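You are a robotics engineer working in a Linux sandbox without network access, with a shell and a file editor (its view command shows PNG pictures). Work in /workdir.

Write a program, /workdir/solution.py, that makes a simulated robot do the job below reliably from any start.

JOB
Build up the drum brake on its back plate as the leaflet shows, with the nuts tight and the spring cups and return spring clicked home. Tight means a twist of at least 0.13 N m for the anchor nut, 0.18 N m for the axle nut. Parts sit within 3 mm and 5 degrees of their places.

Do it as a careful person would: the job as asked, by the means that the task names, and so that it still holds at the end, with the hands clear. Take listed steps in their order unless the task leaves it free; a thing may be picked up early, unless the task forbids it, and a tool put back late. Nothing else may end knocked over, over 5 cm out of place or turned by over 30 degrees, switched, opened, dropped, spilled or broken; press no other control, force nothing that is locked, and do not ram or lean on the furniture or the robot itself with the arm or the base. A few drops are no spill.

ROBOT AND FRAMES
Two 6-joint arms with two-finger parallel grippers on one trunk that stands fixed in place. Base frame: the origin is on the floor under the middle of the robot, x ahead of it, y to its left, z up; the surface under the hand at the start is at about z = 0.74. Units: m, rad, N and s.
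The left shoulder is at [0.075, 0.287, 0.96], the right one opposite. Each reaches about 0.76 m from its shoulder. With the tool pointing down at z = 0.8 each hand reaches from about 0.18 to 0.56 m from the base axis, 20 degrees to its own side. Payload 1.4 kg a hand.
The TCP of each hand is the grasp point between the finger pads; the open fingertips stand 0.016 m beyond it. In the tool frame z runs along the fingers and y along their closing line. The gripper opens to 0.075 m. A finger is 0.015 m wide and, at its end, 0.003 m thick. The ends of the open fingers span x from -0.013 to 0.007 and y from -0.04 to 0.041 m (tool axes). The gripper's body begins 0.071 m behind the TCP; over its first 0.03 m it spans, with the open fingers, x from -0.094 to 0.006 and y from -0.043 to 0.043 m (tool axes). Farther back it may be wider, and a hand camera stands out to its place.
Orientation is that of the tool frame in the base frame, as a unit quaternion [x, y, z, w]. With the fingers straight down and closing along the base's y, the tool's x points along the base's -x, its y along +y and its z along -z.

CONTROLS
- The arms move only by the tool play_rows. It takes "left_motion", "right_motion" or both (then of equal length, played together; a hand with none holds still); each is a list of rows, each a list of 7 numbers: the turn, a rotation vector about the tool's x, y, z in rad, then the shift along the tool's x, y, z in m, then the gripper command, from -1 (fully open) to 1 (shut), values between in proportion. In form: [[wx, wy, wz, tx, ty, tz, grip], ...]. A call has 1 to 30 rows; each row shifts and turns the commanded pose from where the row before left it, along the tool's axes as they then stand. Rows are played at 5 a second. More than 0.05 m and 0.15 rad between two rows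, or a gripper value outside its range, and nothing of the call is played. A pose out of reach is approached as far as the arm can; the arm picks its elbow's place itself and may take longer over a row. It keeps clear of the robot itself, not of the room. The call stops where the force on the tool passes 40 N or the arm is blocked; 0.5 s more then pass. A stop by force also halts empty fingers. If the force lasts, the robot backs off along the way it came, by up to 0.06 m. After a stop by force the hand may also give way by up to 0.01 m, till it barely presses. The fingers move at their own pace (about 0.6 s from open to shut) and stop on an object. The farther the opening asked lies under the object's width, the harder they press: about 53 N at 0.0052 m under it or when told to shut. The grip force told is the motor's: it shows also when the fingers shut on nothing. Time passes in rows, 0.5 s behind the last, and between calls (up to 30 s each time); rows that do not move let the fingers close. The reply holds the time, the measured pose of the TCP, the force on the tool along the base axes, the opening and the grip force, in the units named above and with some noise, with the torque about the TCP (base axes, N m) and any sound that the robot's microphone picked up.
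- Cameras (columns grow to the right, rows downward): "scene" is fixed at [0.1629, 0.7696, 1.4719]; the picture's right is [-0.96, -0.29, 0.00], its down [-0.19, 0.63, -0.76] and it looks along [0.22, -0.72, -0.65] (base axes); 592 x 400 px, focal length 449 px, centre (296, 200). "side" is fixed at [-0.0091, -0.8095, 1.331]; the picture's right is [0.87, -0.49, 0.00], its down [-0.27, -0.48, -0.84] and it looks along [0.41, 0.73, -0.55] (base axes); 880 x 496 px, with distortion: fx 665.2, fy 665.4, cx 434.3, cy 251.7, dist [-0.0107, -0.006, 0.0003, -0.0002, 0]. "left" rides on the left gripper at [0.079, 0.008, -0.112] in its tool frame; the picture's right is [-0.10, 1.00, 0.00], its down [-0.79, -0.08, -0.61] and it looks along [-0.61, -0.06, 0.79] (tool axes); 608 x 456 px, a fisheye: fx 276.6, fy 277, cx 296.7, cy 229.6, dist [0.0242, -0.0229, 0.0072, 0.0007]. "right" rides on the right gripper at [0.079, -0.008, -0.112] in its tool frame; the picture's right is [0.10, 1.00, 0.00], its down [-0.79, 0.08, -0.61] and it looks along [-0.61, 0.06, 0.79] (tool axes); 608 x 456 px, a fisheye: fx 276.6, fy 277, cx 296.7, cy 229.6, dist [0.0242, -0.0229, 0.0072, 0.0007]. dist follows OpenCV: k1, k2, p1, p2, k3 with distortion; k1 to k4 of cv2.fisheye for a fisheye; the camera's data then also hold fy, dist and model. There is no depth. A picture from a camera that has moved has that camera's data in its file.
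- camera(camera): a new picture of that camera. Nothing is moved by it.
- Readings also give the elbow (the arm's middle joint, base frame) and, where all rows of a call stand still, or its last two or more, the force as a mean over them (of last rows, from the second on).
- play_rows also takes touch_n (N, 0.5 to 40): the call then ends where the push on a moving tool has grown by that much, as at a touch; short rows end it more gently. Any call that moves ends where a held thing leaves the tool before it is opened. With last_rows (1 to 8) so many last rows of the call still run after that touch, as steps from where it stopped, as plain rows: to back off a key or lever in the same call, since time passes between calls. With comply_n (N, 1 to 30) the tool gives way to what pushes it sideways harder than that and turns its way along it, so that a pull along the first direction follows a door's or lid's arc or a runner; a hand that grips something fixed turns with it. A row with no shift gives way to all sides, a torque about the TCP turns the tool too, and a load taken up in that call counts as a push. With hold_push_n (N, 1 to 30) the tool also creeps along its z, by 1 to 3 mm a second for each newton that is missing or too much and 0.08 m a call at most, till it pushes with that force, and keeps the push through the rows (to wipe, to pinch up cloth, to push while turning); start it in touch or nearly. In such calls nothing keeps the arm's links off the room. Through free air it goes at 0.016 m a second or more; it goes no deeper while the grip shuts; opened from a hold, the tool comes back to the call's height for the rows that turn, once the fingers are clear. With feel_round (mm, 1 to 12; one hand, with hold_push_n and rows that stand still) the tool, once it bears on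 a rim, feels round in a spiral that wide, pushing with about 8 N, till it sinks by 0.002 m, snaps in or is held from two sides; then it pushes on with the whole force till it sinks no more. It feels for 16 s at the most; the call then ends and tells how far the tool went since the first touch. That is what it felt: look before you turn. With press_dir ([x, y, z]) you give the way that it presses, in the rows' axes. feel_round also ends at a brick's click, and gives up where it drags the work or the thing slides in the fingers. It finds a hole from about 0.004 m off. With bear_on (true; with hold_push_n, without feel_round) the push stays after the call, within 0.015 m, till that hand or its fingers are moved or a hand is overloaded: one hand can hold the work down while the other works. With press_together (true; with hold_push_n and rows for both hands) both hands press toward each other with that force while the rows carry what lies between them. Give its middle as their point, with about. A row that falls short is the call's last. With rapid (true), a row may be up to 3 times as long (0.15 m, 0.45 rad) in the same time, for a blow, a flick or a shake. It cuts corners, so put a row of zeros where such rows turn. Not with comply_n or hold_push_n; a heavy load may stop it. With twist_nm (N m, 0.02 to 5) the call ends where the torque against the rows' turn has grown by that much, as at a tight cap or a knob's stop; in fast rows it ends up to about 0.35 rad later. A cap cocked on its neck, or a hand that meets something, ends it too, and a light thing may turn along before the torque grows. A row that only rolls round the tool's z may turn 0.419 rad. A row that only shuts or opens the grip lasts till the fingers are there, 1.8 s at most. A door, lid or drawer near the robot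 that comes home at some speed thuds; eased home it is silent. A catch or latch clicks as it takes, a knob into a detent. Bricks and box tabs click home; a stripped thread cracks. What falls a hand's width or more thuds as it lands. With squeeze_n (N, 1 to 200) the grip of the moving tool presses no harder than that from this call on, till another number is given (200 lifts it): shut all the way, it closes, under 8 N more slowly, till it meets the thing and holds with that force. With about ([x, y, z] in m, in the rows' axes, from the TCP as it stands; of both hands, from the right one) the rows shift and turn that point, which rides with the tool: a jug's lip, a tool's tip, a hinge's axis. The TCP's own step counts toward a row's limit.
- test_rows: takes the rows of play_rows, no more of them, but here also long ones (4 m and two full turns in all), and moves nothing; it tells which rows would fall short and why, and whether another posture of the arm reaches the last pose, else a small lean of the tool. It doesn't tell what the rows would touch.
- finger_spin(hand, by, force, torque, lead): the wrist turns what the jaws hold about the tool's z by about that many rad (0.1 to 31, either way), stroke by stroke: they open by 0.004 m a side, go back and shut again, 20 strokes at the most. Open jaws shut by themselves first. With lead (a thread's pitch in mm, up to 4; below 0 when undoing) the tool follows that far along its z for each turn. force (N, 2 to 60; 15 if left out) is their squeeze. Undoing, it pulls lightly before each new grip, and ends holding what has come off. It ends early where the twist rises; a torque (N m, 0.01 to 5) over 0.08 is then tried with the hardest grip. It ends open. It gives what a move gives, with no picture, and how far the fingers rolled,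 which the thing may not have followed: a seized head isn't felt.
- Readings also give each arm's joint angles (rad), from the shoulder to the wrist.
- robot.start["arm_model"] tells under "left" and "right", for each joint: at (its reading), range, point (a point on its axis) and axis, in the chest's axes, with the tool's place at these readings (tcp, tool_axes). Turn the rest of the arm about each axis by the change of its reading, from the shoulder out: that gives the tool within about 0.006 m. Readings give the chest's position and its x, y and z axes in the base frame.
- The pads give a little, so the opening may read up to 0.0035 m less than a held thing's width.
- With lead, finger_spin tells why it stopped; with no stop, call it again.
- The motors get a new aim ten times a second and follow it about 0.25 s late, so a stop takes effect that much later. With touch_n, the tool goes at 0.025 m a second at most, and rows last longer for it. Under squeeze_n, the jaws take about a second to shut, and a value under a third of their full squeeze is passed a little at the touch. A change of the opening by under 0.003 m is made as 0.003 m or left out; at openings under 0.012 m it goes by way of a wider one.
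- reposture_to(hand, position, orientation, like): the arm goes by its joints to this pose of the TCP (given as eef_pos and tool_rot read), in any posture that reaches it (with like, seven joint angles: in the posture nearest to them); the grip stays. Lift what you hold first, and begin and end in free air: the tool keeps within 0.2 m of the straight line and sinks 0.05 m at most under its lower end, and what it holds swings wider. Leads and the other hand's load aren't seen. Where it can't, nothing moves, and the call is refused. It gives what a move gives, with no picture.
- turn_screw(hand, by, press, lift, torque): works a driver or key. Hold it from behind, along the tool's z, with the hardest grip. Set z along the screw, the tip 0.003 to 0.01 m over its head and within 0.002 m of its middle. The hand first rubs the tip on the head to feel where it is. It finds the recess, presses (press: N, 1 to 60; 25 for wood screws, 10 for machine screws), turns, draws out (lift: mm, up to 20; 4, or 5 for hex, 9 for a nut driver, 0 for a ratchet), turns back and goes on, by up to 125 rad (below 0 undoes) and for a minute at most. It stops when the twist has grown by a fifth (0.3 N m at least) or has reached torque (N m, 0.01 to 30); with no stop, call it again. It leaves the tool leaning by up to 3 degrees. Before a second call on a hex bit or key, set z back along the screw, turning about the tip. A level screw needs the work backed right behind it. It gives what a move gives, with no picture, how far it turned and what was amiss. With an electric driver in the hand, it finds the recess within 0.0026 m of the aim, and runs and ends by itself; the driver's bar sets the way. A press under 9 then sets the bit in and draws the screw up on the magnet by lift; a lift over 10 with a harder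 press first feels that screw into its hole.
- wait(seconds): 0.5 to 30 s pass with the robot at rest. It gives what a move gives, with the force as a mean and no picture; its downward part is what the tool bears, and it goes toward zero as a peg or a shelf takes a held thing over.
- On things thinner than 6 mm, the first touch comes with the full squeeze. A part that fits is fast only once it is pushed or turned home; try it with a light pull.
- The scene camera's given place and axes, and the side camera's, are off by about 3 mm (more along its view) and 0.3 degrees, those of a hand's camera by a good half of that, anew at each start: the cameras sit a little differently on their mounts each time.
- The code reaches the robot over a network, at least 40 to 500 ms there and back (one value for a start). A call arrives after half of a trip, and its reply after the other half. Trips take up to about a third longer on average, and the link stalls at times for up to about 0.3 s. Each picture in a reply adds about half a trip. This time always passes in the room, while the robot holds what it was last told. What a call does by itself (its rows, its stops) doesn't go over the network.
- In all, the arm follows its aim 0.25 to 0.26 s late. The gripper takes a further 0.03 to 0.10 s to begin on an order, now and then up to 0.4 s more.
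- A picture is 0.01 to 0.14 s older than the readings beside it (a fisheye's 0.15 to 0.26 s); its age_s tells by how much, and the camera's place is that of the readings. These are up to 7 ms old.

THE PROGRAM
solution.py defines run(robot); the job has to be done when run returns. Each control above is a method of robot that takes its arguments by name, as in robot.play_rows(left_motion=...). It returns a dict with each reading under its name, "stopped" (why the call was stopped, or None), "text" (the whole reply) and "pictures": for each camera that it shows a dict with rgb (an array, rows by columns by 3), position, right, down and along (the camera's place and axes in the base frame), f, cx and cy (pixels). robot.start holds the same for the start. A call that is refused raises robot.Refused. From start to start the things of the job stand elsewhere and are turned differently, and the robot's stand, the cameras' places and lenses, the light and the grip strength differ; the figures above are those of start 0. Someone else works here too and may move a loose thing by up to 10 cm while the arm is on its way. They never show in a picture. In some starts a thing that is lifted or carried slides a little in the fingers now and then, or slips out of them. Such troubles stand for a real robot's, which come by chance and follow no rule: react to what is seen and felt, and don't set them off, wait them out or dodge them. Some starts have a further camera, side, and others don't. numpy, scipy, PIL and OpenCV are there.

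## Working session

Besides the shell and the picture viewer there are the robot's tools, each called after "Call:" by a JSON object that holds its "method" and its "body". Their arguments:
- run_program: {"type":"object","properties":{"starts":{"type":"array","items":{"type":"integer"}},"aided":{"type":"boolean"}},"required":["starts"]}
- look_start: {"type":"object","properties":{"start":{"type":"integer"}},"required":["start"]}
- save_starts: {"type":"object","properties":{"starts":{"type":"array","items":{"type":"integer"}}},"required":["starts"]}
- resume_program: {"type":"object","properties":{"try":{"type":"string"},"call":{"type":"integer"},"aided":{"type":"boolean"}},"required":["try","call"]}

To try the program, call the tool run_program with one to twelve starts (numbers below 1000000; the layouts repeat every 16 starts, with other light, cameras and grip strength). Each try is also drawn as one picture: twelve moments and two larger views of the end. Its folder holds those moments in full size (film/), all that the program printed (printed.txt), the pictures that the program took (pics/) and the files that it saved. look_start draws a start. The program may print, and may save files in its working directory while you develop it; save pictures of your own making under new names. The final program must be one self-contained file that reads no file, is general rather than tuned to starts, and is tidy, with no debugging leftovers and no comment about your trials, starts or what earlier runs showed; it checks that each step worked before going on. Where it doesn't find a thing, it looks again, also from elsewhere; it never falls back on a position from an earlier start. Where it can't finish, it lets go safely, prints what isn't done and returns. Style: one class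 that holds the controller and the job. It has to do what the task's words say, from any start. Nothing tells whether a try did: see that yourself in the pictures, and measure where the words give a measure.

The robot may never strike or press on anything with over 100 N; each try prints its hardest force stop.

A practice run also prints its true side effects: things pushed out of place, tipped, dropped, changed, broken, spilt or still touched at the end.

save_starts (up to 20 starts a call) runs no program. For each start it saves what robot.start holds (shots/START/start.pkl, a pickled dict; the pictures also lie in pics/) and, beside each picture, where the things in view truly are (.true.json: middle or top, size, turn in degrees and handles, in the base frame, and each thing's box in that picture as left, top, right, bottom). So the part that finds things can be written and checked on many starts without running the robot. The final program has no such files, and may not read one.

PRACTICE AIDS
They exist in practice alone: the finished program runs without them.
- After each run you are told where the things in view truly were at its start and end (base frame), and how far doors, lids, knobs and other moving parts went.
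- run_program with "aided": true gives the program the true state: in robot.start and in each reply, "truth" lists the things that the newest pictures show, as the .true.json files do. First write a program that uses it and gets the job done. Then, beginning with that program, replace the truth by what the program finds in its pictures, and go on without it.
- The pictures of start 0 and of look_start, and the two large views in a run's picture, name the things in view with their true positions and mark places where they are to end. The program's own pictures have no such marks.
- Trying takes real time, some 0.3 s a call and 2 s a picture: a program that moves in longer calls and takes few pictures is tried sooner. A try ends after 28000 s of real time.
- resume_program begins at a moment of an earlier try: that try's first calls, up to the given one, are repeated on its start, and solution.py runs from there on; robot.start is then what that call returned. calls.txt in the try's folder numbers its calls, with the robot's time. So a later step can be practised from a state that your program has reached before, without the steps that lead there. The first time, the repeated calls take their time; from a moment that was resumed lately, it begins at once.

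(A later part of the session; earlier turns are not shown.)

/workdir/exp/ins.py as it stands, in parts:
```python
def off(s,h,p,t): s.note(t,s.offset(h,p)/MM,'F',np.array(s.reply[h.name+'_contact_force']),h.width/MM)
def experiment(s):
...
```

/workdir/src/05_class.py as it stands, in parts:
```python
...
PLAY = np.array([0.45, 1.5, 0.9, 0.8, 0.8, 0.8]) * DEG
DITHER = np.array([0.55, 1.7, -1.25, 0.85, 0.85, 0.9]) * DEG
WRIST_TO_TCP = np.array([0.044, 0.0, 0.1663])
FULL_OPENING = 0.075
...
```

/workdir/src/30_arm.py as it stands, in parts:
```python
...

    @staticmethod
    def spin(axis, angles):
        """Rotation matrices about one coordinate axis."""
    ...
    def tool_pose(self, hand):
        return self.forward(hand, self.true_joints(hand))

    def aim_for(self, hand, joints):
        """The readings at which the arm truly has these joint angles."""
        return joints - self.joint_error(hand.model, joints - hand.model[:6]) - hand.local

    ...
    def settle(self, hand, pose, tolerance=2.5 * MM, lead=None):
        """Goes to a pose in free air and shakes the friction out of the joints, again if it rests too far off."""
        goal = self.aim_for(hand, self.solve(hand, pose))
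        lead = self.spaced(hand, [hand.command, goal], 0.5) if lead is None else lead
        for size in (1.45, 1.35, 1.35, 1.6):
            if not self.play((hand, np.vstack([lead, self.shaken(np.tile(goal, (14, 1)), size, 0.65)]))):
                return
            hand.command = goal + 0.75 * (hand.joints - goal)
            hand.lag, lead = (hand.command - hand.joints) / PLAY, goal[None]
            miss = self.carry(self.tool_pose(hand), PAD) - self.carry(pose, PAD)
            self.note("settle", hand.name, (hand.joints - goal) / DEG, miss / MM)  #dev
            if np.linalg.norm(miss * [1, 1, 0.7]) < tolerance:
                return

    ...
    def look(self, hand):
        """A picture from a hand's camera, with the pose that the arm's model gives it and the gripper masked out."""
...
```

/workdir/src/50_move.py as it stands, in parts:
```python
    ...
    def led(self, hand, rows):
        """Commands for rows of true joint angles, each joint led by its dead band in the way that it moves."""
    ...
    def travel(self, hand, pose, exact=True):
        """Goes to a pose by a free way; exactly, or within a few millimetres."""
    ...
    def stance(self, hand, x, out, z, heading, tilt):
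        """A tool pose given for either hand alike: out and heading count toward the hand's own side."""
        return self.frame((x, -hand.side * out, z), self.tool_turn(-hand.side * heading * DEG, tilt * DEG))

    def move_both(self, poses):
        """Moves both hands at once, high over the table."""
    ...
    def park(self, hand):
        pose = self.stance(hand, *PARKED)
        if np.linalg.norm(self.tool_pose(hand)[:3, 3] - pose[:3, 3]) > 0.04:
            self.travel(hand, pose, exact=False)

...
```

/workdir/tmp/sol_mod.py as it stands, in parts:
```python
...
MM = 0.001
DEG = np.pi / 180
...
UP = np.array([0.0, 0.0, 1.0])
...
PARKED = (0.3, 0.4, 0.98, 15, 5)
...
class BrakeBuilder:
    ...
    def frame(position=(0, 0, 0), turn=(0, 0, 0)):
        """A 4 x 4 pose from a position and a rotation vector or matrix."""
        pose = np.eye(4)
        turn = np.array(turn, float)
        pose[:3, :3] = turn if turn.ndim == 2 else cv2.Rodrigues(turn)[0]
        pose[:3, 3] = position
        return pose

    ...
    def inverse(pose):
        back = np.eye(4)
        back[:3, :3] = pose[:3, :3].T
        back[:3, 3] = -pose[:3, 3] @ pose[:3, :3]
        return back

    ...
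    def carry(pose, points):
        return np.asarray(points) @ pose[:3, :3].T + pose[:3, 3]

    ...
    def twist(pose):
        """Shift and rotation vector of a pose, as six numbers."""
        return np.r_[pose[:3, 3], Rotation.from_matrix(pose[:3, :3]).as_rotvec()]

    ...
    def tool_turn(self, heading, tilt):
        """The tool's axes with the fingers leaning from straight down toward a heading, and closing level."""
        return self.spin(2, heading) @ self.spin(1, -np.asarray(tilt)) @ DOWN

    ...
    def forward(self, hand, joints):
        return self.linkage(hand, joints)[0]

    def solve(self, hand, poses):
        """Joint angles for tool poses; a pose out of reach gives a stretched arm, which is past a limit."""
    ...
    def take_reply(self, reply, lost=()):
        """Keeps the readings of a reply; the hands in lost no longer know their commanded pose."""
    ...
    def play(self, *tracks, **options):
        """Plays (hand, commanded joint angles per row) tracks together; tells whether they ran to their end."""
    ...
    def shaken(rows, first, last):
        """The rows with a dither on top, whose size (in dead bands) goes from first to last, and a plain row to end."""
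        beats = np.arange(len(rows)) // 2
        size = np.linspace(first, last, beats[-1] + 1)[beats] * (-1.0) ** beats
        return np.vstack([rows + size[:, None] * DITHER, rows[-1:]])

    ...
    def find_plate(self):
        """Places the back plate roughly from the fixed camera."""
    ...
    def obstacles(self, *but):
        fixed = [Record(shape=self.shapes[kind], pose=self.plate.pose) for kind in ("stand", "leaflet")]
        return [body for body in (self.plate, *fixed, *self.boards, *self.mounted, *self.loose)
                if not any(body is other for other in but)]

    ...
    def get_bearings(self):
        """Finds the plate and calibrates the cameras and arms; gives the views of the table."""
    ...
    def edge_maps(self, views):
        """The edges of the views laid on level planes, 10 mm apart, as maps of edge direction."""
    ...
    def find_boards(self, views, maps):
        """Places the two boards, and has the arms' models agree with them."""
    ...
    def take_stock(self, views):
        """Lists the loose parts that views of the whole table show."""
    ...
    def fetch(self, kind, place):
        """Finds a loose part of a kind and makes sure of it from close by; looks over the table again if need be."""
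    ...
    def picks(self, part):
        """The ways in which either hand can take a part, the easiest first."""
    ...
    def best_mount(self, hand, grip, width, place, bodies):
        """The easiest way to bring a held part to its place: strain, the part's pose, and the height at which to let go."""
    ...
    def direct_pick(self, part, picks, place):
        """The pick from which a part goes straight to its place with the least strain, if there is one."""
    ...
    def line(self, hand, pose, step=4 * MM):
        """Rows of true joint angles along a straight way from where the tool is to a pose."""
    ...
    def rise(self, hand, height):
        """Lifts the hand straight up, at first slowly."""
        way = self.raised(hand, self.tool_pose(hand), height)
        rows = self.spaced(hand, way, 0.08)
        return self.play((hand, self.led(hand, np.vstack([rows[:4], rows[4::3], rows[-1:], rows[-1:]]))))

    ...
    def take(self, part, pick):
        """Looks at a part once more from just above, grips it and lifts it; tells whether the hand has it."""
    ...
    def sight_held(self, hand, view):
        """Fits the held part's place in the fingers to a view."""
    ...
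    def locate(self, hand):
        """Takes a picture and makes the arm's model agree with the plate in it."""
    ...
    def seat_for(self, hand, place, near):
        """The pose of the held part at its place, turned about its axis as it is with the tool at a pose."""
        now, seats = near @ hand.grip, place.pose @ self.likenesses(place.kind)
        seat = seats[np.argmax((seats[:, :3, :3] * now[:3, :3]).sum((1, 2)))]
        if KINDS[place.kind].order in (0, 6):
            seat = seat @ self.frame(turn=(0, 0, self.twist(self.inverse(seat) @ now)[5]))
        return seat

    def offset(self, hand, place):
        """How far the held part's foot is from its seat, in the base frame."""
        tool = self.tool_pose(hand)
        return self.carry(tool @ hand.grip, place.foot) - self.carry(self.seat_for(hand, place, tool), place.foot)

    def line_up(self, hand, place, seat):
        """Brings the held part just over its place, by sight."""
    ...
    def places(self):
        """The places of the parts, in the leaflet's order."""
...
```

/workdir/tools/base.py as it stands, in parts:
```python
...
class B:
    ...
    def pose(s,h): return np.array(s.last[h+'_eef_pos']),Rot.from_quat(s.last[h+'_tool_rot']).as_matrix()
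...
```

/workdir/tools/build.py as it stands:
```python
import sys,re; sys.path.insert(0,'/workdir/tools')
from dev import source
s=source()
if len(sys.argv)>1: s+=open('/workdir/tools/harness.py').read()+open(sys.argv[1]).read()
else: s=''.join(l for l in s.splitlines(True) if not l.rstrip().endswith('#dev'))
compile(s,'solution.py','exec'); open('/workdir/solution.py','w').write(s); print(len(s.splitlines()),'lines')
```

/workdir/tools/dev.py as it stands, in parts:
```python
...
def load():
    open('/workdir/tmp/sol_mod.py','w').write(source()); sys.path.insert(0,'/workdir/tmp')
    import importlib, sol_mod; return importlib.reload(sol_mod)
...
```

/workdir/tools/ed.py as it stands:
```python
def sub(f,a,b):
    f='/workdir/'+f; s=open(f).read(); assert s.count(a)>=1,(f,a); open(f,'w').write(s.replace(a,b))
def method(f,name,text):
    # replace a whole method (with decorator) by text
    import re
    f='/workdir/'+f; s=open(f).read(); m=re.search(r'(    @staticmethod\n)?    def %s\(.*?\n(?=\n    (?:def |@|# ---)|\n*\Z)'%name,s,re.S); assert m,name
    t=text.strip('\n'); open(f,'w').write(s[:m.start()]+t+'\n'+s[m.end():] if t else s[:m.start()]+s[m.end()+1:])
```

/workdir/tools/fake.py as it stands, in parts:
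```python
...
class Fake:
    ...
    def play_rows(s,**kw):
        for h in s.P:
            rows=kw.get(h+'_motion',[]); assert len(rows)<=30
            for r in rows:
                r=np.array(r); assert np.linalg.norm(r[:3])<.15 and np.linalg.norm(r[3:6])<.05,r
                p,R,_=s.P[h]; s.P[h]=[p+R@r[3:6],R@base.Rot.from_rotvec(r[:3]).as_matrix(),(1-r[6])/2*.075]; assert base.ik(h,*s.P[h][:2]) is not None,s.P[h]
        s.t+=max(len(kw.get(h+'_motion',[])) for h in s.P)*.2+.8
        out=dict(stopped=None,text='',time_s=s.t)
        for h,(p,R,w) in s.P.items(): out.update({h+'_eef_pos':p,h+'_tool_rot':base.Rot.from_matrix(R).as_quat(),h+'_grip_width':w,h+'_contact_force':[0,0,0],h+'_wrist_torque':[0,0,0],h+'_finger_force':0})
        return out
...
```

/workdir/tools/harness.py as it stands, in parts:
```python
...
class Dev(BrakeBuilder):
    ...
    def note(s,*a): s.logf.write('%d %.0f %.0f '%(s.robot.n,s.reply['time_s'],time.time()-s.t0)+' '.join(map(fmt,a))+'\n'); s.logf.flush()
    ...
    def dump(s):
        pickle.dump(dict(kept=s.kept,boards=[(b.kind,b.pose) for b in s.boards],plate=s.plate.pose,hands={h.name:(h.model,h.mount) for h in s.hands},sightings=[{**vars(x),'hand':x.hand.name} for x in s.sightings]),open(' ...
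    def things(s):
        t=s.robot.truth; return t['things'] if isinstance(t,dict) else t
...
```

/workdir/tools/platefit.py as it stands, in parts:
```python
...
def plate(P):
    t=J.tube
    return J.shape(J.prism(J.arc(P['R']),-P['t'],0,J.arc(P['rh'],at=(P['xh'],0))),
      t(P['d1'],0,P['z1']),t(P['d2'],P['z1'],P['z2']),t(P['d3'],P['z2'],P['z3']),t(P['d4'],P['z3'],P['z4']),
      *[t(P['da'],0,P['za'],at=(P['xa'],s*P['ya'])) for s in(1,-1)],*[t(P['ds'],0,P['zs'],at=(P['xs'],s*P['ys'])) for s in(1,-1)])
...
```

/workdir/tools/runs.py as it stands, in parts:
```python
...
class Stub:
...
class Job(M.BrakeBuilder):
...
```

```bash
cd /workdir; export OMP_NUM_THREADS=1 OPENBLAS_NUM_THREADS=1; python - <<'E'
import sys; sys.path.insert(0,'tools')
from ed import *
method('src/50_move.py','within_row_limits','''
    def within_row_limits(self, hand, rows):
        """The rows, with more put between those that lie too far apart."""
        rows = np.vstack([hand.command, rows])
        while True:
            poses = self.forward(hand, rows)
            shifts = np.linalg.norm(np.diff(poses[:, :3, 3], axis=0), axis=1) / 0.048
            turns = np.linalg.norm(np.diff(poses[:, :3, :3], axis=0), axis=(1, 2)) / np.sqrt(2) / 0.143
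            counts = np.maximum(shifts, turns).astype(int) + 1
            if counts.max() == 1:
                return rows[1:]
            rows = np.vstack([rows[:1]] + [np.linspace(a, b, count + 1)[1:] for a, b, count in zip(rows, rows[1:], counts)])
''')
E
cat > exp/stiff.py <<'E'
def experiment(s):
    rng=np.random.default_rng(1); L=[]
    s.move_both([s.stance(h,*PARKED) for h in s.hands]); s.find_plate()
    for h,tilt in zip(s.hands,(35,12)):
        h.opening=0.0; c=s.plate.pose[:3,3]+[-.03,-h.side*.07,0]; R=s.tool_turn(np.arctan2(*(c-h.shoulder)[1::-1]),tilt*DEG)
        P=s.frame(c-R@[0,0,.016],R); s.travel(h,s.frame(UP*.03)@P)
        q=s.solve(h,P); K=np.array([80,80,80,10,10,10.])
        T=s.forward(h,q); Jm=np.array([(s.forward(h,q+e)-T)[:3]@[0,0,.016,1]/1e-5 for e in np.eye(6)*1e-5])
        s.play((h,s.led(h,s.line(h,s.frame(-UP*.012)@P))))
        q=h.joints
        for k in range(22):
            F=np.array([*rng.uniform(-4,4,2),-rng.uniform(4,18)]); g=q+Jm@F/K
            if not s.play((h,np.vstack([np.linspace(h.command,g,4)[1:],[g]*3]))): break
            L.append(dict(h=h.name,c=g,q=h.joints.copy(),F=F,f=s.reply[h.name+'_contact_force'],m=s.reply[h.name+'_wrist_torque']))
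            s.note(F,np.array(L[-1]['f']),(h.joints-q)/DEG)
        s.play((h,np.linspace(h.command,h.joints,4)[1:])); s.rise(h,.05)
        P=s.frame(UP*.09)@P; g=s.solve(h,P)
        for off in (0,1):
            t=s.reply['time_s']
            s.take_reply(s.robot.reposture_to(hand=h.name,position=P[:3,3].tolist(),orientation=Rotation.from_matrix(P[:3,:3]).as_quat().tolist(),like=np.insert(g,2,0).tolist())); h.command=g
            s.note('reposture',s.reply['time_s']-t,(h.joints-g)/DEG)
            for k in range(3): s.play((h,s.shaken(np.tile(g,(14,1)),1.5,.65))); s.note('res',(h.joints-g)/DEG)
            s.play((h,np.linspace(g,s.solve(h,s.frame((.02,0,.02))@P),4)[1:]))
        s.park(h)
    pickle.dump(L,open('d.pkl','wb'))
E
python tools/build.py exp/stiff.py
```

```text
1771 lines
```

Call:
{"method": "run_program", "body": {"starts": [1,5], "aided": true}}

```text
start 1: the program ran to its end; ended at 167 s after 70 calls; force stops 0; side effects: none; picture: runs/014_start1/film.png
truly, at the start (base frame, m): anchor bush middle [0.274, 0.209, 0.75], turned -126.0 degrees; left trailer brakeshoe middle [0.582, 0.321, 0.763], turned -132.0 degrees; cam roller middle [0.513, 0.123, 0.747], turned 142.0 degrees; blue steady spring middle [0.48, 0.175, 0.759], turned -90.0 degrees; anchor bush middle [0.304, -0.116, 0.75], turned 6.0 degrees; right trailer brakeshoe middle [0.515, -0.363, 0.769], turned -90.0 degrees; cam roller middle [0.261, -0.298, 0.747], turned 74.0 degrees; blue steady spring middle [0.48, -0.225, 0.759], turned -90.0 degrees; flanged cam bush middle [0.371, 0.441, 0.75], turned 110.0 degrees; brake camshaft middle [0.435, 0.399, 0.765], turned -55.0 degrees; anchor link middle [0.372, 0.193, 0.762], turned -90.0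 degrees; alloy hub middle [0.345, -0.365, 0.778], turned -90.0 degrees; black axle washer middle [0.345, -0.24, 0.762], turned -90.0 degrees; spring cup middle [0.438, 0.139, 0.756], turned -113.0 degrees; anchor nut middle [0.299, 0.087, 0.745], turned 20.0 degrees; spring cup middle [0.333, -0.199, 0.756], turned 175.0 degrees
truly, at the end (base frame, m): anchor bush middle [0.274, 0.209, 0.75], turned -126.0 degrees; left trailer brakeshoe middle [0.582, 0.321, 0.763], turned -132.0 degrees; cam roller middle [0.513, 0.123, 0.747], turned 142.0 degrees; blue steady spring middle [0.48, 0.175, 0.759], turned -90.0 degrees; anchor bush middle [0.304, -0.116, 0.75], turned 6.0 degrees; right trailer brakeshoe middle [0.515, -0.363, 0.769], turned -90.0 degrees; cam roller middle [0.261, -0.298, 0.747], turned 74.0 degrees; blue steady spring middle [0.48, -0.225, 0.759], turned -90.0 degrees; flanged cam bush middle [0.371, 0.441, 0.75], turned 110.0 degrees; brake camshaft middle [0.435, 0.399, 0.765], turned -55.0 degrees; anchor link middle [0.372, 0.193, 0.762], turned -90.0 degrees; alloy hub middle [0.345, -0.365, 0.778], turned -90.0 degrees; black axle washer middle [0.345, -0.24, 0.762], turned -90.0 degrees; spring cup middle [0.438, 0.139, 0.756], turned -113.0 degrees; anchor nut middle [0.299, 0.087, 0.745], turned 20.0 degrees; spring cup middle [0.333, -0.199, 0.756], turned 175.0 degrees

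start 5: the program ran to its end; ended at 148 s after 62 calls; force stops 0; side effects: none; picture: runs/014_start5/film.png
truly, at the start (base frame, m): anchor bush middle [0.587, 0.166, 0.762], turned -86.0 degrees; left trailer brakeshoe middle [0.564, 0.263, 0.769], turned -90.0 degrees; cam roller middle [0.593, 0.128, 0.759], turned -55.0 degrees; blue steady spring middle [0.53, 0.125, 0.759], turned -90.0 degrees; anchor bush middle [0.419, -0.217, 0.749], turned 2.0 degrees; right trailer brakeshoe middle [0.56, -0.412, 0.769], turned -88.0 degrees; cam roller middle [0.69, -0.326, 0.747], turned -80.0 degrees; blue steady spring middle [0.521, -0.275, 0.759], turned -88.0 degrees; flanged cam bush middle [0.501, 0.361, 0.75], turned 171.0 degrees; brake camshaft middle [0.496, 0.069, 0.765], turned 53.0 degrees; anchor link middle [0.422, 0.143, 0.762], turned -90.0 degrees; alloy hub middle [0.391, -0.419, 0.778], turned -88.0 degrees; black axle washer middle [0.387, -0.294, 0.762], turned -88.0 degrees; spring cup middle [0.349, 0.044, 0.744], turned -157.0 degrees; anchor nut middle [0.346, -0.022, 0.745], turned 30.0 degrees; spring cup middle [0.436, -0.273, 0.756], turned -175.0 degrees
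truly, at the end (base frame, m): anchor bush middle [0.587, 0.166, 0.762], turned -86.0 degrees; left trailer brakeshoe middle [0.564, 0.263, 0.769], turned -90.0 degrees; cam roller middle [0.593, 0.128, 0.759], turned -55.0 degrees; blue steady spring middle [0.53, 0.125, 0.759], turned -90.0 degrees; anchor bush middle [0.419, -0.217, 0.749], turned 2.0 degrees; right trailer brakeshoe middle [0.56, -0.412, 0.769], turned -88.0 degrees; cam roller middle [0.69, -0.326, 0.747], turned -80.0 degrees; blue steady spring middle [0.521, -0.275, 0.759], turned -88.0 degrees; flanged cam bush middle [0.501, 0.361, 0.75], turned 171.0 degrees; brake camshaft middle [0.496, 0.069, 0.765], turned 53.0 degrees; anchor link middle [0.422, 0.143, 0.762], turned -90.0 degrees; alloy hub middle [0.391, -0.419, 0.778], turned -88.0 degrees; black axle washer middle [0.387, -0.294, 0.762], turned -88.0 degrees; spring cup middle [0.349, 0.044, 0.744], turned -157.0 degrees; anchor nut middle [0.346, -0.022, 0.745], turned 30.0 degrees; spring cup middle [0.436, -0.273, 0.756], turned -175.0 degrees
```

```bash
cd /workdir; export OMP_NUM_THREADS=1 OPENBLAS_NUM_THREADS=1; cat > tmp/t33.py <<'E'
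import sys; sys.path.insert(0,'/workdir/tools')
from runs import *
J=Job(Stub())
for run in ('014_start1','014_start5'):
  L=pickle.load(open('runs/%s/d.pkl'%run,'rb'))
  for h in J.hands:
    A=[];B=[]
    for d in L:
        if d['h']!=h.name: continue
        q=d['q']; T=J.forward(h,q); Jm=[]
        for e in np.eye(6)*1e-5:
            T2=J.forward(h,q+e); Jm.append(np.r_[(T2-T)[:3,3],J.twist(T2@J.inverse(T))[3:]]/1e-5)
        A.append(d['c']-q); B.append(-np.array(Jm)@np.r_[d['f'],d['m']])
    if len(A)<5: continue
    A=np.array(A);B=np.array(B); P=np.array([np.polyfit(A[:,k],B[:,k],1) for k in range(6)])
    print(run,h.name,'K',P[:,0],'off deg',P[:,1]/P[:,0]/DEG,'rms',(B-A*P[:,0]-P[:,1]).std(0))
E
python tmp/t33.py; cut -d' ' -f2,4- runs/014_start1/log.txt | cut -c1-120 | sed -n 4,70p; grep -c . runs/014_start5/log.txt; grep -i "stop\|Err" runs/014_start5/log.txt
```

```text
014_start1 left K [83.084 67.037 77.878 10.179  8.866 11.144] off deg [ 0.048  0.229 -0.137 -0.449  0.033  0.049] rms [0.153 0.467 0.309 0.137 0.059 0.031]
014_start1 right K [73.149 79.119 82.577  9.286  7.913  8.655] off deg [ 0.014 -0.308 -0.39  -0.425 -0.476  0.102] rms [0.234 0.252 0.38  0.19  0.094 0.036]
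014_start5 right K [79.243 80.417 78.227  9.837  8.078  8.761] off deg [ 0.002 -0.338 -0.042 -0.03   0.106 -0.015] rms [0.228 0.416 0.498 0.251 0.084 0.03 ]
17 settle left [0.06 0.28 -0.16 0.33 0.11 0.19] [-0.89 0.33 -1.79]
21 [0.09 3.60 -6.02] [-0.90 -2.70 7.80] [-0.16 -0.05 -0.02 0.16 0.16 -0.06]
23 [3.59 -1.51 -9.93] [-2.40 0.90 7.50] [-0.11 0.01 0.03 -0.26 0.07 0.10]
25 [2.62 -0.73 -11.69] [-1.40 0.60 9.10] [-0.04 0.08 -0.04 -0.05 0.01 0.07]
27 [-3.78 2.03 -11.53] [2.90 -1.80 11.80] [0.15 0.14 -0.04 0.62 -0.50 0.16]
29 [-1.36 2.31 -8.24] [1.00 -1.60 7.20] [-0.04 0.01 0.12 0.21 -0.11 0.04]
31 [-0.37 -2.93 -9.64] [0.70 2.10 7.00] [0.30 0.01 -0.03 -0.13 -0.32 0.14]
33 [-2.37 -1.90 -14.51] [2.70 -0.20 12.60] [0.39 0.12 0.06 0.34 -0.58 0.27]
35 [-1.76 -0.12 -17.73] [2.50 -1.20 13.70] [0.36 0.20 0.15 0.41 -0.56 0.23]
36 [3.69 1.80 -11.58] [-2.60 -2.60 9.30] [-0.15 0.01 0.02 0.04 0.20 0.05]
38 [-1.78 -2.71 -17.58] [2.10 1.50 13.60] [0.38 0.21 -0.02 0.43 -0.62 0.28]
40 [0.13 -3.07 -12.73] [-1.00 2.20 11.40] [0.27 0.15 -0.16 0.04 -0.50 0.17]
42 [2.21 0.90 -16.84] [-0.10 -1.60 14.60] [-0.00 0.14 -0.02 0.49 -0.01 0.19]
44 [-3.68 0.23 -10.43] [3.50 -0.70 10.60] [0.29 0.04 0.06 0.41 -0.64 0.19]
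46 stopped stopped in row 6 (left hand): the arm was blocked (hand on something outside); the commanded pose is now the 
51 reposture 0.9 [-0.05 1.16 1.44 -2.72 -0.18 -0.01]
55 res [0.02 0.39 0.11 -0.18 0.08 0.01]
58 res [0.04 0.41 -0.23 0.18 0.16 -0.12]
62 res [0.04 0.16 0.30 -0.02 0.03 -0.07]
64 reposture 1 [-0.48 0.70 -0.72 2.21 0.07 -0.53]
68 res [0.01 0.16 0.23 0.32 0.06 -0.07]
72 res [0.07 0.22 0.31 0.07 0.13 -0.03]
75 res [0.13 0.31 0.25 0.04 0.19 0.12]
77 route left 5 0
80 route right 5 0.87
86 settle right [-0.53 1.04 0.32 0.36 -0.32 0.19] [-4.01 -5.30 -8.45]
90 settle right [-0.27 0.44 -0.21 0.10 -0.17 0.19] [0.42 -1.19 -2.20]
94 [0.74 -1.92 -15.76] [0.90 1.50 13.90] [-0.31 0.15 0.07 0.06 0.14 0.04]
96 [0.08 0.09 -14.54] [0.60 0.10 13.30] [-0.10 0.08 0.13 -0.02 -0.17 0.06]
98 [-2.82 2.56 -13.57] [0.90 -1.50 11.50] [0.10 0.11 0.08 0.29 -0.45 0.17]
100 [2.30 -2.47 -15.23] [-0.60 2.30 12.50] [-0.35 0.10 0.17 -0.08 0.27 -0.01]
102 [-2.47 -3.35 -15.97] [3.60 2.00 14.30] [-0.33 0.19 0.11 0.57 0.09 -0.06]
104 [2.89 3.01 -10.61] [-2.80 -2.80 9.60] [-0.00 0.06 -0.04 -0.06 -0.21 0.16]
106 [-1.81 -3.94 -13.04] [2.30 2.60 11.40] [-0.36 0.13 0.09 0.54 0.13 0.02]
107 [1.76 2.68 -7.95] [-3.10 -3.10 6.20] [-0.00 0.03 -0.07 -0.01 -0.21 0.16]
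109 [-2.28 1.11 -15.27] [3.00 0.40 13.20] [0.04 0.14 0.08 0.29 -0.35 0.11]
111 [3.71 -2.80 -10.75] [-2.40 2.20 9.80] [-0.42 0.09 -0.06 0.09 0.41 0.04]
113 [3.16 -0.62 -12.25] [-1.70 -0.90 11.60] [-0.30 0.12 -0.05 0.02 0.31 0.03]
115 [-3.80 1.39 -16.87] [3.70 -0.90 15.70] [0.12 0.26 -0.01 0.58 -0.43 0.19]
117 [2.61 3.08 -13.24] [-2.50 -2.60 11.60] [0.01 0.16 -0.13 0.03 -0.23 0.18]
119 [-2.04 2.15 -6.96] [0.60 -2.00 5.80] [0.09 0.09 -0.23 0.43 -0.29 0.15]
120 [2.65 -3.50 -15.56] [-2.50 2.40 13.40] [-0.40 0.23 0.01 0.11 0.34 -0.05]
122 [-2.68 -1.00 -8.43] [2.20 -0.20 7.10] [-0.08 0.15 -0.13 0.76 -0.20 0.08]
124 [1.53 -2.57 -9.55] [-1.60 1.30 7.90] [-0.36 0.05 -0.02 0.17 0.27 -0.02]
126 [-3.95 -1.90 -9.90] [2.60 1.10 8.80] [-0.04 0.09 -0.00 0.72 -0.10 0.00]
128 [-3.15 1.07 -9.33] [1.90 -2.90 8.20] [0.07 0.07 -0.06 0.60 -0.38 0.13]
130 [1.80 1.23 -10.04] [-1.80 -1.30 9.00] [-0.03 0.11 -0.14 0.15 -0.02 0.11]
132 [2.94 1.06 -15.34] [-1.70 -1.20 14.10] [-0.13 0.21 -0.07 -0.00 0.08 0.12]
134 [-1.27 0.35 -6.75] [1.40 -1.10 6.90] [0.04 0.01 -0.08 0.27 -0.16 0.09]
138 reposture 0.9 [-0.04 1.61 1.06 -1.80 0.07 0.17]
142 res [-0.02 0.13 0.52 -0.26 0.05 -0.06]
146 res [0.07 0.28 0.26 -0.05 0.02 -0.11]
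149 res [0.07 0.50 0.17 -0.03 0.12 0.02]
152 reposture 1 [-0.27 2.00 -0.56 1.83 0.10 -0.26]
155 res [0.06 0.10 0.38 -0.12 -0.06 -0.08]
159 res [0.16 0.45 0.07 0.13 0.13 0.00]
162 res [0.03 0.23 -0.04 0.21 0.05 -0.12]
164 route right 5 0
167 end 167 3.89
53
10 27 21 stopped stopped in row 6 (left hand): the arm was blocked (hand on something outside); the commanded pose is now the measured one
```

```bash
cd /workdir; export OMP_NUM_THREADS=1 OPENBLAS_NUM_THREADS=1
python - <<'E'
import sys; sys.path.insert(0,'tools')
from ed import *
sub('src/05_class.py','WRIST_TO_TCP =','STIFFNESS = np.array([80.0, 80.0, 80.0, 10.0, 10.0, 10.0])\nWRIST_TO_TCP =')
sub('tools/harness.py','    def things(s):','''    def checkpoint(s,**extra):
        for p in s.loose+s.mounted+[h.held for h in s.hands if h.held]: p.__dict__.pop('views',None)
        class P(pickle.Pickler):
            def persistent_id(_,o): return next((k for k,v in s.shapes.items() if v is o),None) if isinstance(o,Record) else None
        P(open('ck%d.pkl'%s.robot.n,'wb')).dump(({k:v for k,v in vars(s).items() if k not in('robot','shapes','logf','t0','kept','reply','odd')},extra)); s.note('CHECKPOINT',s.robot.n,getattr(s,'tag',''))
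    def restore(s,run,n):
        class U(pickle.Unpickler):
            def persistent_load(_,k): return s.shapes[k]
        d,extra=U(open('/workdir/runs/%s/ck%d.pkl'%(run,n),'rb')).load(); vars(s).update(d); s.robot.n=n; s.take_reply(s.robot.start); return extra
    def things(s):''')
sub('src/30_arm.py','''    @staticmethod
    def slack(joints):''','''    def strain_for(self, hand, joints, point, force):
        """How far the joints' commands must lead for a point of the tool to push with a force."""
        slopes = (self.forward(hand, joints + np.eye(6) * 1e-5) - self.forward(hand, joints))[:, :3] @ np.r_[point, 1] / 1e-5
        return slopes @ force / STIFFNESS

    @staticmethod
    def slack(joints):''')
sub('src/30_arm.py','goal + 0.75 * (hand.joints - goal)','goal + 0.6 * (hand.joints - goal)')
E
cat > exp/ins2.py <<'E'
def experiment(s):
    s.tag='survey'; V=s.get_bearings(); s.find_boards(V,s.edge_maps(V)); s.take_stock(V); V=None; s.checkpoint()
    x=s.plate.pose[0,3]; y=s.plate.pose[1,3]; target=(5 if y<0 else 20) if x<.48 else 35 if x<.57 else 45
    p=next(s.places()); rng=np.random.default_rng(target)
    for attempt in range(3):
        part=s.fetch(p.kind,p); picks=[k for k in s.picks(part) if abs(np.arcsin(k.pose[2,0])/DEG+target)<3 or abs(np.arcsin(k.pose[2,0])/DEG-target)<3]
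        pick=s.direct_pick(part,picks,p); h=pick.hand
        if s.take(part,pick): break
    s.sight_held(h,s.look(h)); _,seat,drop=s.best_mount(h,h.grip,pick.width,p,s.obstacles())
    s.tag='lineup'; s.line_up(h,p,seat); s.checkpoint(place=p)
    seat=s.seat_for(h,p,s.tool_pose(h)); foot=s.carry(h.grip,p.foot); c=s.carry(seat,p.foot); centre=np.zeros(3); L=[]
    head=(seat@s.inverse(h.grip))[:3,0]*[-1,-1,0]; head/=np.linalg.norm(head); side=np.cross(UP,head)
    def pose(shift,turn=(0,0,0)): return s.frame(c+UP*p.depth+centre+shift,turn)@s.frame(-c)@seat@s.inverse(h.grip)
    def q(shift,turn=(0,0,0),F=(0,0,0)):
        j=s.aim_for(h,s.solve(h,pose(shift,turn))); return j+s.strain_for(h,j,foot,np.array(F,float))
    def off(): return s.carry(s.tool_pose(h),foot)-c-UP*p.depth-centre
    def down(e,turn=(0,0,0)):
        s.settle(h,pose(e+UP*5*MM,turn),3*MM); o=off()-e
        return [q(e+UP*z*MM,turn) for z in (4,3,2,1,0,-1,-2,-2)],o
    def dith(rows,a=1.3): return s.shaken(np.array(rows),a,a)
    found=False
    for trial in range(32):
        v=trial%4; e=np.r_[rng.normal(0,1.2*MM,2),0]*found; log=[]; t0=s.reply['time_s']
        for call in range(3):
            if v==0:
                pre,o=down(e) if call==0 else ([],0); n=28-len(pre); k=np.arange(n); a=k*.55+call*2; r=(k/n*(3+call) if call!=1 else (1-k/n)*4)*MM
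                s.play((h,dith(pre+[q(e+[r[i]*np.cos(a[i]),r[i]*np.sin(a[i]),-MM],F=(0,0,-3)) for i in k])))
            if v==1:
                if call==0: pre,o=down(e); s.play((h,dith(pre)))
                rows=[]; lead=np.sign(q(e-UP*MM)-q(e))*PLAY*[0,1,1,0,0,0]
                for i in range(7):
                    a=(i+call*7)*(np.pi+.45); f=2.2+.12*(i+call*7)
                    rows+=[q(e-UP*MM,F=(w*f*np.cos(a),w*f*np.sin(a),-3))+lead for w in (.6,.85,1,1)]
                s.play((h,rows+[q(e-UP*MM,F=(0,0,-3))+lead]))
            if v==2:
                u=(head,side,-head,-side)[(trial//4+call)%4]; turn=np.cross(u,UP)*10*DEG
                if s.slack(s.solve(h,pose(e,turn)))<.05: u=-u; turn=-turn
                if call: s.play((h,s.led(h,s.line(h,s.frame(UP*.006)@s.tool_pose(h)))))
                e0=e-u*3.5*MM; pre,o=down(e0,turn); s.play((h,dith(pre+[q(e0-UP*2*MM,turn,(0,0,-3))]*4))); log.append(off()/MM)
                s.play((h,dith([q(e0*(1-w)+e*w-UP*3*MM,turn,u*3*w-UP*4) for w in np.minimum(np.linspace(0,1.3,14),1)],1.1))); log.append(off()/MM)
                s.play((h,dith([q(e-UP*(3+3*w)*MM,turn*(1-w),u*(3-3*w**3)-UP*4) for w in np.minimum(np.linspace(0,1.3,14),1)],1.1)))
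            if v==3:
                pre,o=down(e) if call==0 else ([],0); n=28-len(pre); k=np.arange(n); a=k*2*np.pi/14+call*2; r=np.minimum(np.minimum(k+1,n-1-k)/3,1)*5*DEG
                s.play((h,dith(pre+[q(e-UP*MM,(r[i]*np.cos(a[i]),r[i]*np.sin(a[i]),0),(0,0,-4)) for i in k],1.1)))
            log.append(off()/MM)
            if off()[2]<-3.5*MM+centre[2]*0: break
        t=s.reply['time_s']-t0; o=off(); s.play((h,dith([q(o*[1,1,0]-UP*z*MM,F=(0,0,-2)) for z in (6,8,10,12,12,12,12,12)]))); o=off(); ok=o[2]<-7*MM and np.linalg.norm(o[:2])<6*MM
        s.note('T',v,'OK' if ok else 'no',call,'%.0fs'%t,e[:2]/MM,'|',*log,'|',o/MM)
        if ok and not found:
            s.play((h,s.shaken(np.array([q(o)]*14),1.5,.7))); centre=off()*[1,1,0]; found=True; s.note('centre',centre/MM); s.tag='in'; s.sight_held(h,s.locate(h)); s.note('seen',s.offset(h,p)/MM); centre=s.offset(h,p)*[1,1,0]; s.note('seen-fk',off()/MM)
            seat=s.seat_for(h,p,s.tool_pose(h)); foot=s.carry(h.grip,p.foot)
        o=off(); s.play((h,dith([q(o*[1,1,0]+UP*z) for z in np.linspace(o[2],9*MM,10)])))
        if trial%8==7: s.tag='check'; s.sight_held(h,s.look(h)); foot=s.carry(h.grip,p.foot)
E
python tools/build.py exp/ins2.py
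```

```text
1814 lines
```

Call:
{"method": "run_program", "body": {"starts": [6,15,10,4], "aided": true}}

```text
start 6: the program ran to its end; ended at 902 s after 263 calls; force stops 0; side effects: left bush is still touched; picture: runs/015_start6/film.png
truly, at the start (base frame, m): anchor bush middle [0.499, 0.175, 0.762], turned 105.0 degrees; left trailer brakeshoe middle [0.514, 0.263, 0.769], turned -90.0 degrees; cam roller middle [0.635, 0.276, 0.747], turned 171.0 degrees; blue steady spring middle [0.48, 0.125, 0.759], turned -90.0 degrees; anchor bush middle [0.588, -0.314, 0.762], turned -4.0 degrees; right trailer brakeshoe middle [0.502, -0.424, 0.769], turned -91.0 degrees; cam roller middle [0.348, -0.246, 0.759], turned 71.0 degrees; blue steady spring middle [0.47, -0.285, 0.759], turned -91.0 degrees; flanged cam bush middle [0.367, 0.342, 0.75], turned 95.0 degrees; brake camshaft middle [0.302, -0.001, 0.765], turned 174.0 degrees; anchor link middle [0.372, 0.143, 0.762], turned -90.0 degrees; alloy hub middle [0.312, -0.391, 0.778], turned -160.0 degrees; black axle washer middle [0.335, -0.298, 0.762], turned -91.0 degrees; spring cup middle [0.335, 0.167, 0.756], turned 72.0 degrees; anchor nut middle [0.567, 0.357, 0.745], turned 123.0 degrees; spring cup middle [0.523, -0.225, 0.744], turned 11.0 degrees
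truly, at the end (base frame, m): anchor bush middle [0.376, -0.071, 0.849], turned 47.0 degrees; left trailer brakeshoe middle [0.514, 0.263, 0.769], turned -90.0 degrees; cam roller middle [0.635, 0.276, 0.747], turned 171.0 degrees; blue steady spring middle [0.48, 0.125, 0.759], turned -90.0 degrees; anchor bush middle [0.588, -0.314, 0.762], turned -4.0 degrees; right trailer brakeshoe middle [0.502, -0.424, 0.769], turned -91.0 degrees; cam roller middle [0.348, -0.246, 0.759], turned 71.0 degrees; blue steady spring middle [0.47, -0.285, 0.759], turned -91.0 degrees; flanged cam bush middle [0.367, 0.342, 0.75], turned 95.0 degrees; brake camshaft middle [0.302, -0.001, 0.765], turned 174.0 degrees; anchor link middle [0.372, 0.143, 0.762], turned -90.0 degrees; alloy hub middle [0.312, -0.391, 0.778], turned -160.0 degrees; black axle washer middle [0.335, -0.298, 0.762], turned -91.0 degrees; spring cup middle [0.335, 0.167, 0.756], turned 72.0 degrees; anchor nut middle [0.567, 0.357, 0.745], turned 123.0 degrees; spring cup middle [0.523, -0.225, 0.744], turned 11.0 degrees

start 15: the program ran to its end; ended at 822 s after 244 calls; force stops 0; side effects: right bush is still touched; picture: runs/015_start15/film.png
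truly, at the start (base frame, m): anchor bush middle [0.266, 0.094, 0.75], turned -78.0 degrees; left trailer brakeshoe middle [0.514, 0.363, 0.769], turned -90.0 degrees; cam roller middle [0.616, 0.28, 0.759], turned 93.0 degrees; blue steady spring middle [0.48, 0.225, 0.759], turned -90.0 degrees; anchor bush middle [0.393, -0.184, 0.762], turned -13.0 degrees; right trailer brakeshoe middle [0.514, -0.313, 0.769], turned -90.0 degrees; cam roller middle [0.414, -0.138, 0.759], turned 120.0 degrees; blue steady spring middle [0.48, -0.175, 0.759], turned -90.0 degrees; flanged cam bush middle [0.371, 0.308, 0.762], turned -91.0 degrees; brake camshaft middle [0.412, 0.463, 0.765], turned 130.0 degrees; anchor link middle [0.372, 0.243, 0.762], turned -90.0 degrees; alloy hub middle [0.345, -0.315, 0.778], turned -90.0 degrees; black axle washer middle [0.345, -0.19, 0.762], turned -90.0 degrees; spring cup middle [0.323, 0.499, 0.744], turned 3.0 degrees; anchor nut middle [0.53, 0.21, 0.757], turned -11.0 degrees; spring cup middle [0.506, -0.121, 0.744], turned 6.0 degrees
truly, at the end (base frame, m): anchor bush middle [0.266, 0.094, 0.75], turned -78.0 degrees; left trailer brakeshoe middle [0.514, 0.363, 0.769], turned -90.0 degrees; cam roller middle [0.616, 0.28, 0.759], turned 93.0 degrees; blue steady spring middle [0.48, 0.225, 0.759], turned -90.0 degrees; anchor bush middle [0.389, 0.059, 0.841], turned 21.0 degrees; right trailer brakeshoe middle [0.514, -0.313, 0.769], turned -90.0 degrees; cam roller middle [0.414, -0.138, 0.759], turned 120.0 degrees; blue steady spring middle [0.48, -0.175, 0.759], turned -90.0 degrees; flanged cam bush middle [0.371, 0.308, 0.762], turned -91.0 degrees; brake camshaft middle [0.412, 0.463, 0.765], turned 130.0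 degrees; anchor link middle [0.372, 0.243, 0.762], turned -90.0 degrees; alloy hub middle [0.345, -0.315, 0.778], turned -90.0 degrees; black axle washer middle [0.345, -0.19, 0.762], turned -90.0 degrees; spring cup middle [0.323, 0.499, 0.744], turned 3.0 degrees; anchor nut middle [0.53, 0.21, 0.757], turned -11.0 degrees; spring cup middle [0.506, -0.121, 0.744], turned 6.0 degrees

start 10: the program ran to its end; ended at 839 s after 248 calls; force stops 0; side effects: left bush is still touched; picture: runs/015_start10/film.png
truly, at the start (base frame, m): anchor bush middle [0.406, -0.029, 0.75], turned 171.0 degrees; left trailer brakeshoe middle [0.601, 0.261, 0.769], turned -90.0 degrees; cam roller middle [0.626, 0.345, 0.747], turned -113.0 degrees; blue steady spring middle [0.565, 0.123, 0.759], turned -90.0 degrees; anchor bush middle [0.603, -0.327, 0.762], turned 99.0 degrees; right trailer brakeshoe middle [0.611, -0.407, 0.769], turned -89.0 degrees; cam roller middle [0.516, -0.268, 0.759], turned 39.0 degrees; blue steady spring middle [0.575, -0.269, 0.759], turned -89.0 degrees; flanged cam bush middle [0.436, 0.273, 0.762], turned -127.0 degrees; brake camshaft middle [0.674, 0.116, 0.777], turned -167.0 degrees; anchor link middle [0.457, 0.142, 0.762], turned -90.0 degrees; alloy hub middle [0.442, -0.41, 0.778], turned -89.0 degrees; black axle washer middle [0.441, -0.285, 0.762], turned -89.0 degrees; spring cup middle [0.444, 0.382, 0.744], turned 74.0 degrees; anchor nut middle [0.372, -0.018, 0.745], turned -6.0 degrees; spring cup middle [0.381, -0.093, 0.744], turned 112.0 degrees
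truly, at the end (base frame, m): anchor bush middle [0.479, -0.053, 0.842], turned 172.0 degrees; left trailer brakeshoe middle [0.601, 0.261, 0.769], turned -90.0 degrees; blue steady spring middle [0.565, 0.123, 0.759], turned -90.0 degrees; anchor bush middle [0.603, -0.327, 0.762], turned 99.0 degrees; right trailer brakeshoe middle [0.611, -0.407, 0.769], turned -89.0 degrees; cam roller middle [0.516, -0.268, 0.759], turned 39.0 degrees; blue steady spring middle [0.575, -0.269, 0.759], turned -89.0 degrees; flanged cam bush middle [0.436, 0.273, 0.762], turned -127.0 degrees; brake camshaft middle [0.674, 0.116, 0.777], turned -167.0 degrees; anchor link middle [0.457, 0.142, 0.762], turned -90.0 degrees; alloy hub middle [0.442, -0.41, 0.778], turned -89.0 degrees; black axle washer middle [0.441, -0.285, 0.762], turned -89.0 degrees; spring cup middle [0.444, 0.382, 0.744], turned 74.0 degrees; anchor nut middle [0.372, -0.018, 0.745], turned -6.0 degrees; spring cup middle [0.381, -0.093, 0.744], turned 112.0 degrees; anchor nut middle [0.581, -0.364, 0.757], turned -89.0 degrees

start 4: the program ran to its end; ended at 817 s after 239 calls; force stops 0; side effects: left bush is still touched; picture: runs/015_start4/film.png
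truly, at the start (base frame, m): anchor bush middle [0.415, 0.129, 0.75], turned -57.0 degrees; left trailer brakeshoe middle [0.664, 0.263, 0.769], turned -90.0 degrees; cam roller middle [0.675, 0.132, 0.759], turned -53.0 degrees; blue steady spring middle [0.63, 0.125, 0.759], turned -90.0 degrees; anchor bush middle [0.45, -0.264, 0.762], turned -2.0 degrees; right trailer brakeshoe middle [0.665, -0.413, 0.769], turned -90.0 degrees; cam roller middle [0.56, -0.274, 0.759], turned 68.0 degrees; blue steady spring middle [0.63, -0.275, 0.759], turned -90.0 degrees; flanged cam bush middle [0.537, 0.369, 0.75], turned -179.0 degrees; brake camshaft middle [0.424, 0.211, 0.765], turned 180.0 degrees; anchor link middle [0.522, 0.143, 0.762], turned -90.0 degrees; alloy hub middle [0.462, -0.431, 0.778], turned -136.0 degrees; black axle washer middle [0.495, -0.29, 0.762], turned -90.0 degrees; spring cup middle [0.726, 0.154, 0.756], turned 157.0 degrees; anchor nut middle [0.415, 0.252, 0.745], turned -91.0 degrees; spring cup middle [0.449, -0.16, 0.744], turned -22.0 degrees
truly, at the end (base frame, m): anchor bush middle [0.541, -0.045, 0.842], turned -70.0 degrees; left trailer brakeshoe middle [0.664, 0.263, 0.769], turned -90.0 degrees; cam roller middle [0.675, 0.132, 0.759], turned -53.0 degrees; blue steady spring middle [0.63, 0.125, 0.759], turned -90.0 degrees; anchor bush middle [0.45, -0.264, 0.762], turned -2.0 degrees; right trailer brakeshoe middle [0.665, -0.413, 0.769], turned -90.0 degrees; cam roller middle [0.56, -0.274, 0.759], turned 68.0 degrees; blue steady spring middle [0.63, -0.275, 0.759], turned -90.0 degrees; flanged cam bush middle [0.537, 0.369, 0.75], turned -179.0 degrees; brake camshaft middle [0.424, 0.211, 0.765], turned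 180.0 degrees; anchor link middle [0.522, 0.143, 0.762], turned -90.0 degrees; alloy hub middle [0.462, -0.431, 0.778], turned -136.0 degrees; black axle washer middle [0.495, -0.29, 0.762], turned -90.0 degrees; spring cup middle [0.726, 0.154, 0.756], turned 157.0 degrees; anchor nut middle [0.415, 0.252, 0.745], turned -91.0 degrees; spring cup middle [0.449, -0.16, 0.744], turned -22.0 degrees
```

```bash
cd /workdir; for s in 6 15 10 4; do echo == $s; grep "centre\|seen\|CHECK\|stopped" runs/015_start$s/log.txt | cut -d' ' -f1,4- | cut -c1-100; for v in 0 1 2 3; do grep " T $v" runs/015_start$s/log.txt | awk '{printf "%s%s ",$6,$7} END{print ""}'; done; done; grep " T " runs/015_start15/log.txt | cut -d' ' -f5- | head -24 | cut -c1-190;  grep " T " runs/015_start4/log.txt | cut -d' ' -f5- | head -12 | cut -c1-190
```

```text
== 6
52 CHECKPOINT 52 survey
75 CHECKPOINT 75 lineup
79 centre [-1.54 0.10 -0.00]
80 seen [-0.62 0.82 14.70]
80 seen-fk [0.00 0.00 -21.30]
OK0 OK0 OK1 OK0 OK0 OK0 OK0 OK0 
OK0 OK1 OK1 OK1 no1 OK2 OK1 OK0 
OK0 OK0 OK0 OK0 OK0 OK0 OK0 OK0 
OK0 OK0 no1 no1 no1 no1 no1 no1 
== 15
52 CHECKPOINT 52 survey
68 CHECKPOINT 68 lineup
72 centre [-0.05 -1.34 -0.00]
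73 seen [-0.43 -0.63 19.53]
73 seen-fk [-0.32 -0.16 -16.33]
OK0 OK0 no2 no2 OK1 OK0 OK0 OK0 
OK0 OK0 OK0 OK0 OK0 no2 OK0 no1 
OK0 OK0 OK0 OK0 OK0 OK0 OK0 OK1 
OK0 OK0 OK0 OK0 OK1 OK0 OK0 no0 
== 10
56 CHECKPOINT 56 survey
76 CHECKPOINT 76 lineup
80 centre [-1.60 1.10 -0.00]
81 seen [-1.44 1.65 22.97]
81 seen-fk [-0.03 -0.03 -13.14]
OK0 OK0 OK0 no2 OK0 OK0 OK0 no2 
OK0 no2 OK0 OK0 OK0 OK0 OK0 no1 
OK0 OK0 OK0 OK0 OK0 OK0 OK0 OK0 
OK1 OK0 OK1 OK0 OK0 OK0 OK1 OK0 
== 4
55 CHECKPOINT 55 survey
76 CHECKPOINT 76 lineup
80 centre [4.91 -0.57 -0.00]
81 seen [4.83 0.29 20.49]
81 seen-fk [0.00 0.00 -15.51]
OK0 OK0 OK0 OK0 OK0 OK0 OK0 OK0 
OK0 OK0 OK0 OK0 OK0 OK0 OK0 OK0 
OK0 OK0 OK0 OK0 OK0 OK0 OK0 OK0 
OK0 OK0 OK0 OK0 OK0 OK0 OK0 OK0 
0 OK 0 10s [-0 0] | [-0.42 -2.62 -9.78] | [-0.83 -1.29 -17.39]
1 OK 0 13s [1.68 0.38] | [-0.62 -0.24 -9.29] | [-0.66 -0.50 -16.50]
2 OK 0 16s [0.497 -0.5875] | [-2.44 -0.88 0.75] [-0.30 0.31 -7.71] [-0.17 -0.89 -13.95] | [-0.76 -0.38 -16.53]
3 OK 0 10s [-1.10 -1.08] | [-0.15 -1.12 -11.29] | [-0.34 -0.85 -16.05]
0 OK 0 10s [-1.20 1.12] | [-0.78 -0.81 -9.22] | [0.27 -1.35 -16.61]
1 OK 0 13s [-0.0676 0.1539] | [0.58 -1.17 -7.89] | [0.19 -1.43 -17.33]
2 OK 0 15s [-0.77 -1.31] | [3.05 -3.26 0.50] [-1.33 0.72 -7.77] [-0.17 -0.81 -13.76] | [-0.91 -0.87 -17.93]
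3 OK 0 10s [-1.44 -1.01] | [0.31 -0.65 -11.20] | [-0.72 -1.01 -16.69]
0 no 2 23s [0.719 0.0221] | [2.58 0.90 3.71] [2.64 1.93 3.38] [2.67 0.75 3.06] | [5.03 5.17 3.24]
1 OK 0 13s [-0.5481 -0.2871] | [-1.63 -0.74 -8.88] | [-1.14 -1.25 -17.95]
2 OK 0 15s [-1.71 1.48] | [0.68 5.92 2.61] [-2.49 -2.31 -6.98] [-1.97 -0.45 -17.08] | [-2.05 -1.24 -16.49]
3 OK 0 10s [-1.46 0.05] | [-1.06 -1.07 -12.78] | [-1.59 -1.41 -17.79]
0 no 2 23s [2.56 -3.06] | [2.98 -3.00 3.16] [3.78 -1.44 3.31] [3.91 -4.71 2.59] | [3.80 -3.16 3.32]
1 OK 0 13s [-1.69 -0.87] | [-1.63 -0.36 -7.71] | [-1.47 -1.12 -16.75]
2 OK 0 15s [0.14 -2.06] | [-1.13 -0.96 -6.41] [0.06 -0.79 -6.45] [-0.55 -1.80 -14.28] | [-1.55 -0.86 -17.06]
3 OK 0 10s [-0.2823 -0.0341] | [-0.68 -1.17 -12.90] | [-1.22 -1.90 -17.96]
0 OK 1 17s [0.20 -2.87] | [0.19 -3.21 1.85] [-0.06 -1.84 -8.63] | [-0.42 -1.14 -15.81]
1 OK 0 13s [0.78 1.92] | [-1.30 -0.07 -9.00] | [-0.87 -0.72 -16.59]
2 OK 0 15s [0.5239 -0.8677] | [-1.63 -2.02 0.24] [-0.16 0.02 -8.05] [-0.31 -0.71 -15.38] | [-0.87 -0.69 -18.39]
3 OK 1 20s [-0.74 -3.18] | [6.68 -2.09 2.22] [-0.84 -1.81 -7.18] | [0.09 -1.54 -16.60]
0 OK 0 10s [0.57 1.80] | [0.00 -1.45 -10.28] | [0.20 -1.40 -17.91]
1 no 2 29s [0.78 -3.57] | [4.44 -0.14 1.74] [6.19 1.62 1.75] [1.73 13.00 -3.58] | [4.73 13.85 -14.73]
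2 OK 0 15s [-0.5112 -0.1234] | [2.19 -2.02 0.23] [-1.49 0.40 -8.47] [-1.45 -0.03 -15.37] | [-1.65 -0.17 -18.51]
3 OK 0 10s [-0.58 1.24] | [-0.21 -0.61 -13.29] | [-1.03 -0.42 -18.18]
0 OK 0 11s [-0 -0] | [3.82 0.08 -6.26] | [3.84 0.84 -15.88]
1 OK 0 13s [0.16 1.01] | [-1.19 0.52 -6.70] | [-0.04 -1.63 -14.62]
2 OK 0 16s [-0.1782 0.315] | [-0.79 -5.13 -3.60] [-0.53 1.26 -8.65] [-1.39 1.04 -12.75] | [-1.14 0.75 -15.25]
3 OK 0 11s [0.638 0.8278] | [-0.63 -0.29 -10.61] | [-0.81 -0.45 -15.66]
0 OK 0 11s [-1.07 0.56] | [-1.20 0.89 -5.04] | [-0.87 1.28 -14.36]
1 OK 0 13s [-0.0213 -0.7217] | [-0.23 -1.44 -5.90] | [-0.30 -0.45 -13.70]
2 OK 0 15s [-0.8132 -0.2727] | [1.52 -5.55 -4.53] [-4.89 6.43 -8.51] [-2.62 3.10 -12.99] | [-2.97 3.82 -15.09]
3 OK 0 11s [-1.19 -1.75] | [-0.44 -0.86 -6.01] | [-0.34 -0.86 -16.05]
0 OK 0 11s [0.0765 0.9294] | [0.61 -1.76 -5.63] | [0.92 -1.53 -16.54]
1 OK 0 13s [-0.2894 0.8881] | [0.61 -2.01 -5.53] | [0.44 -1.37 -13.75]
2 OK 0 16s [-0.48 -1.19] | [1.06 -0.44 -8.29] [0.26 -0.68 -11.57] [0.27 -1.22 -19.65] | [0.36 -0.49 -16.97]
3 OK 0 11s [-1.83 -0.98] | [0.07 -0.71 -7.18] | [-0.07 0.11 -15.33]
```

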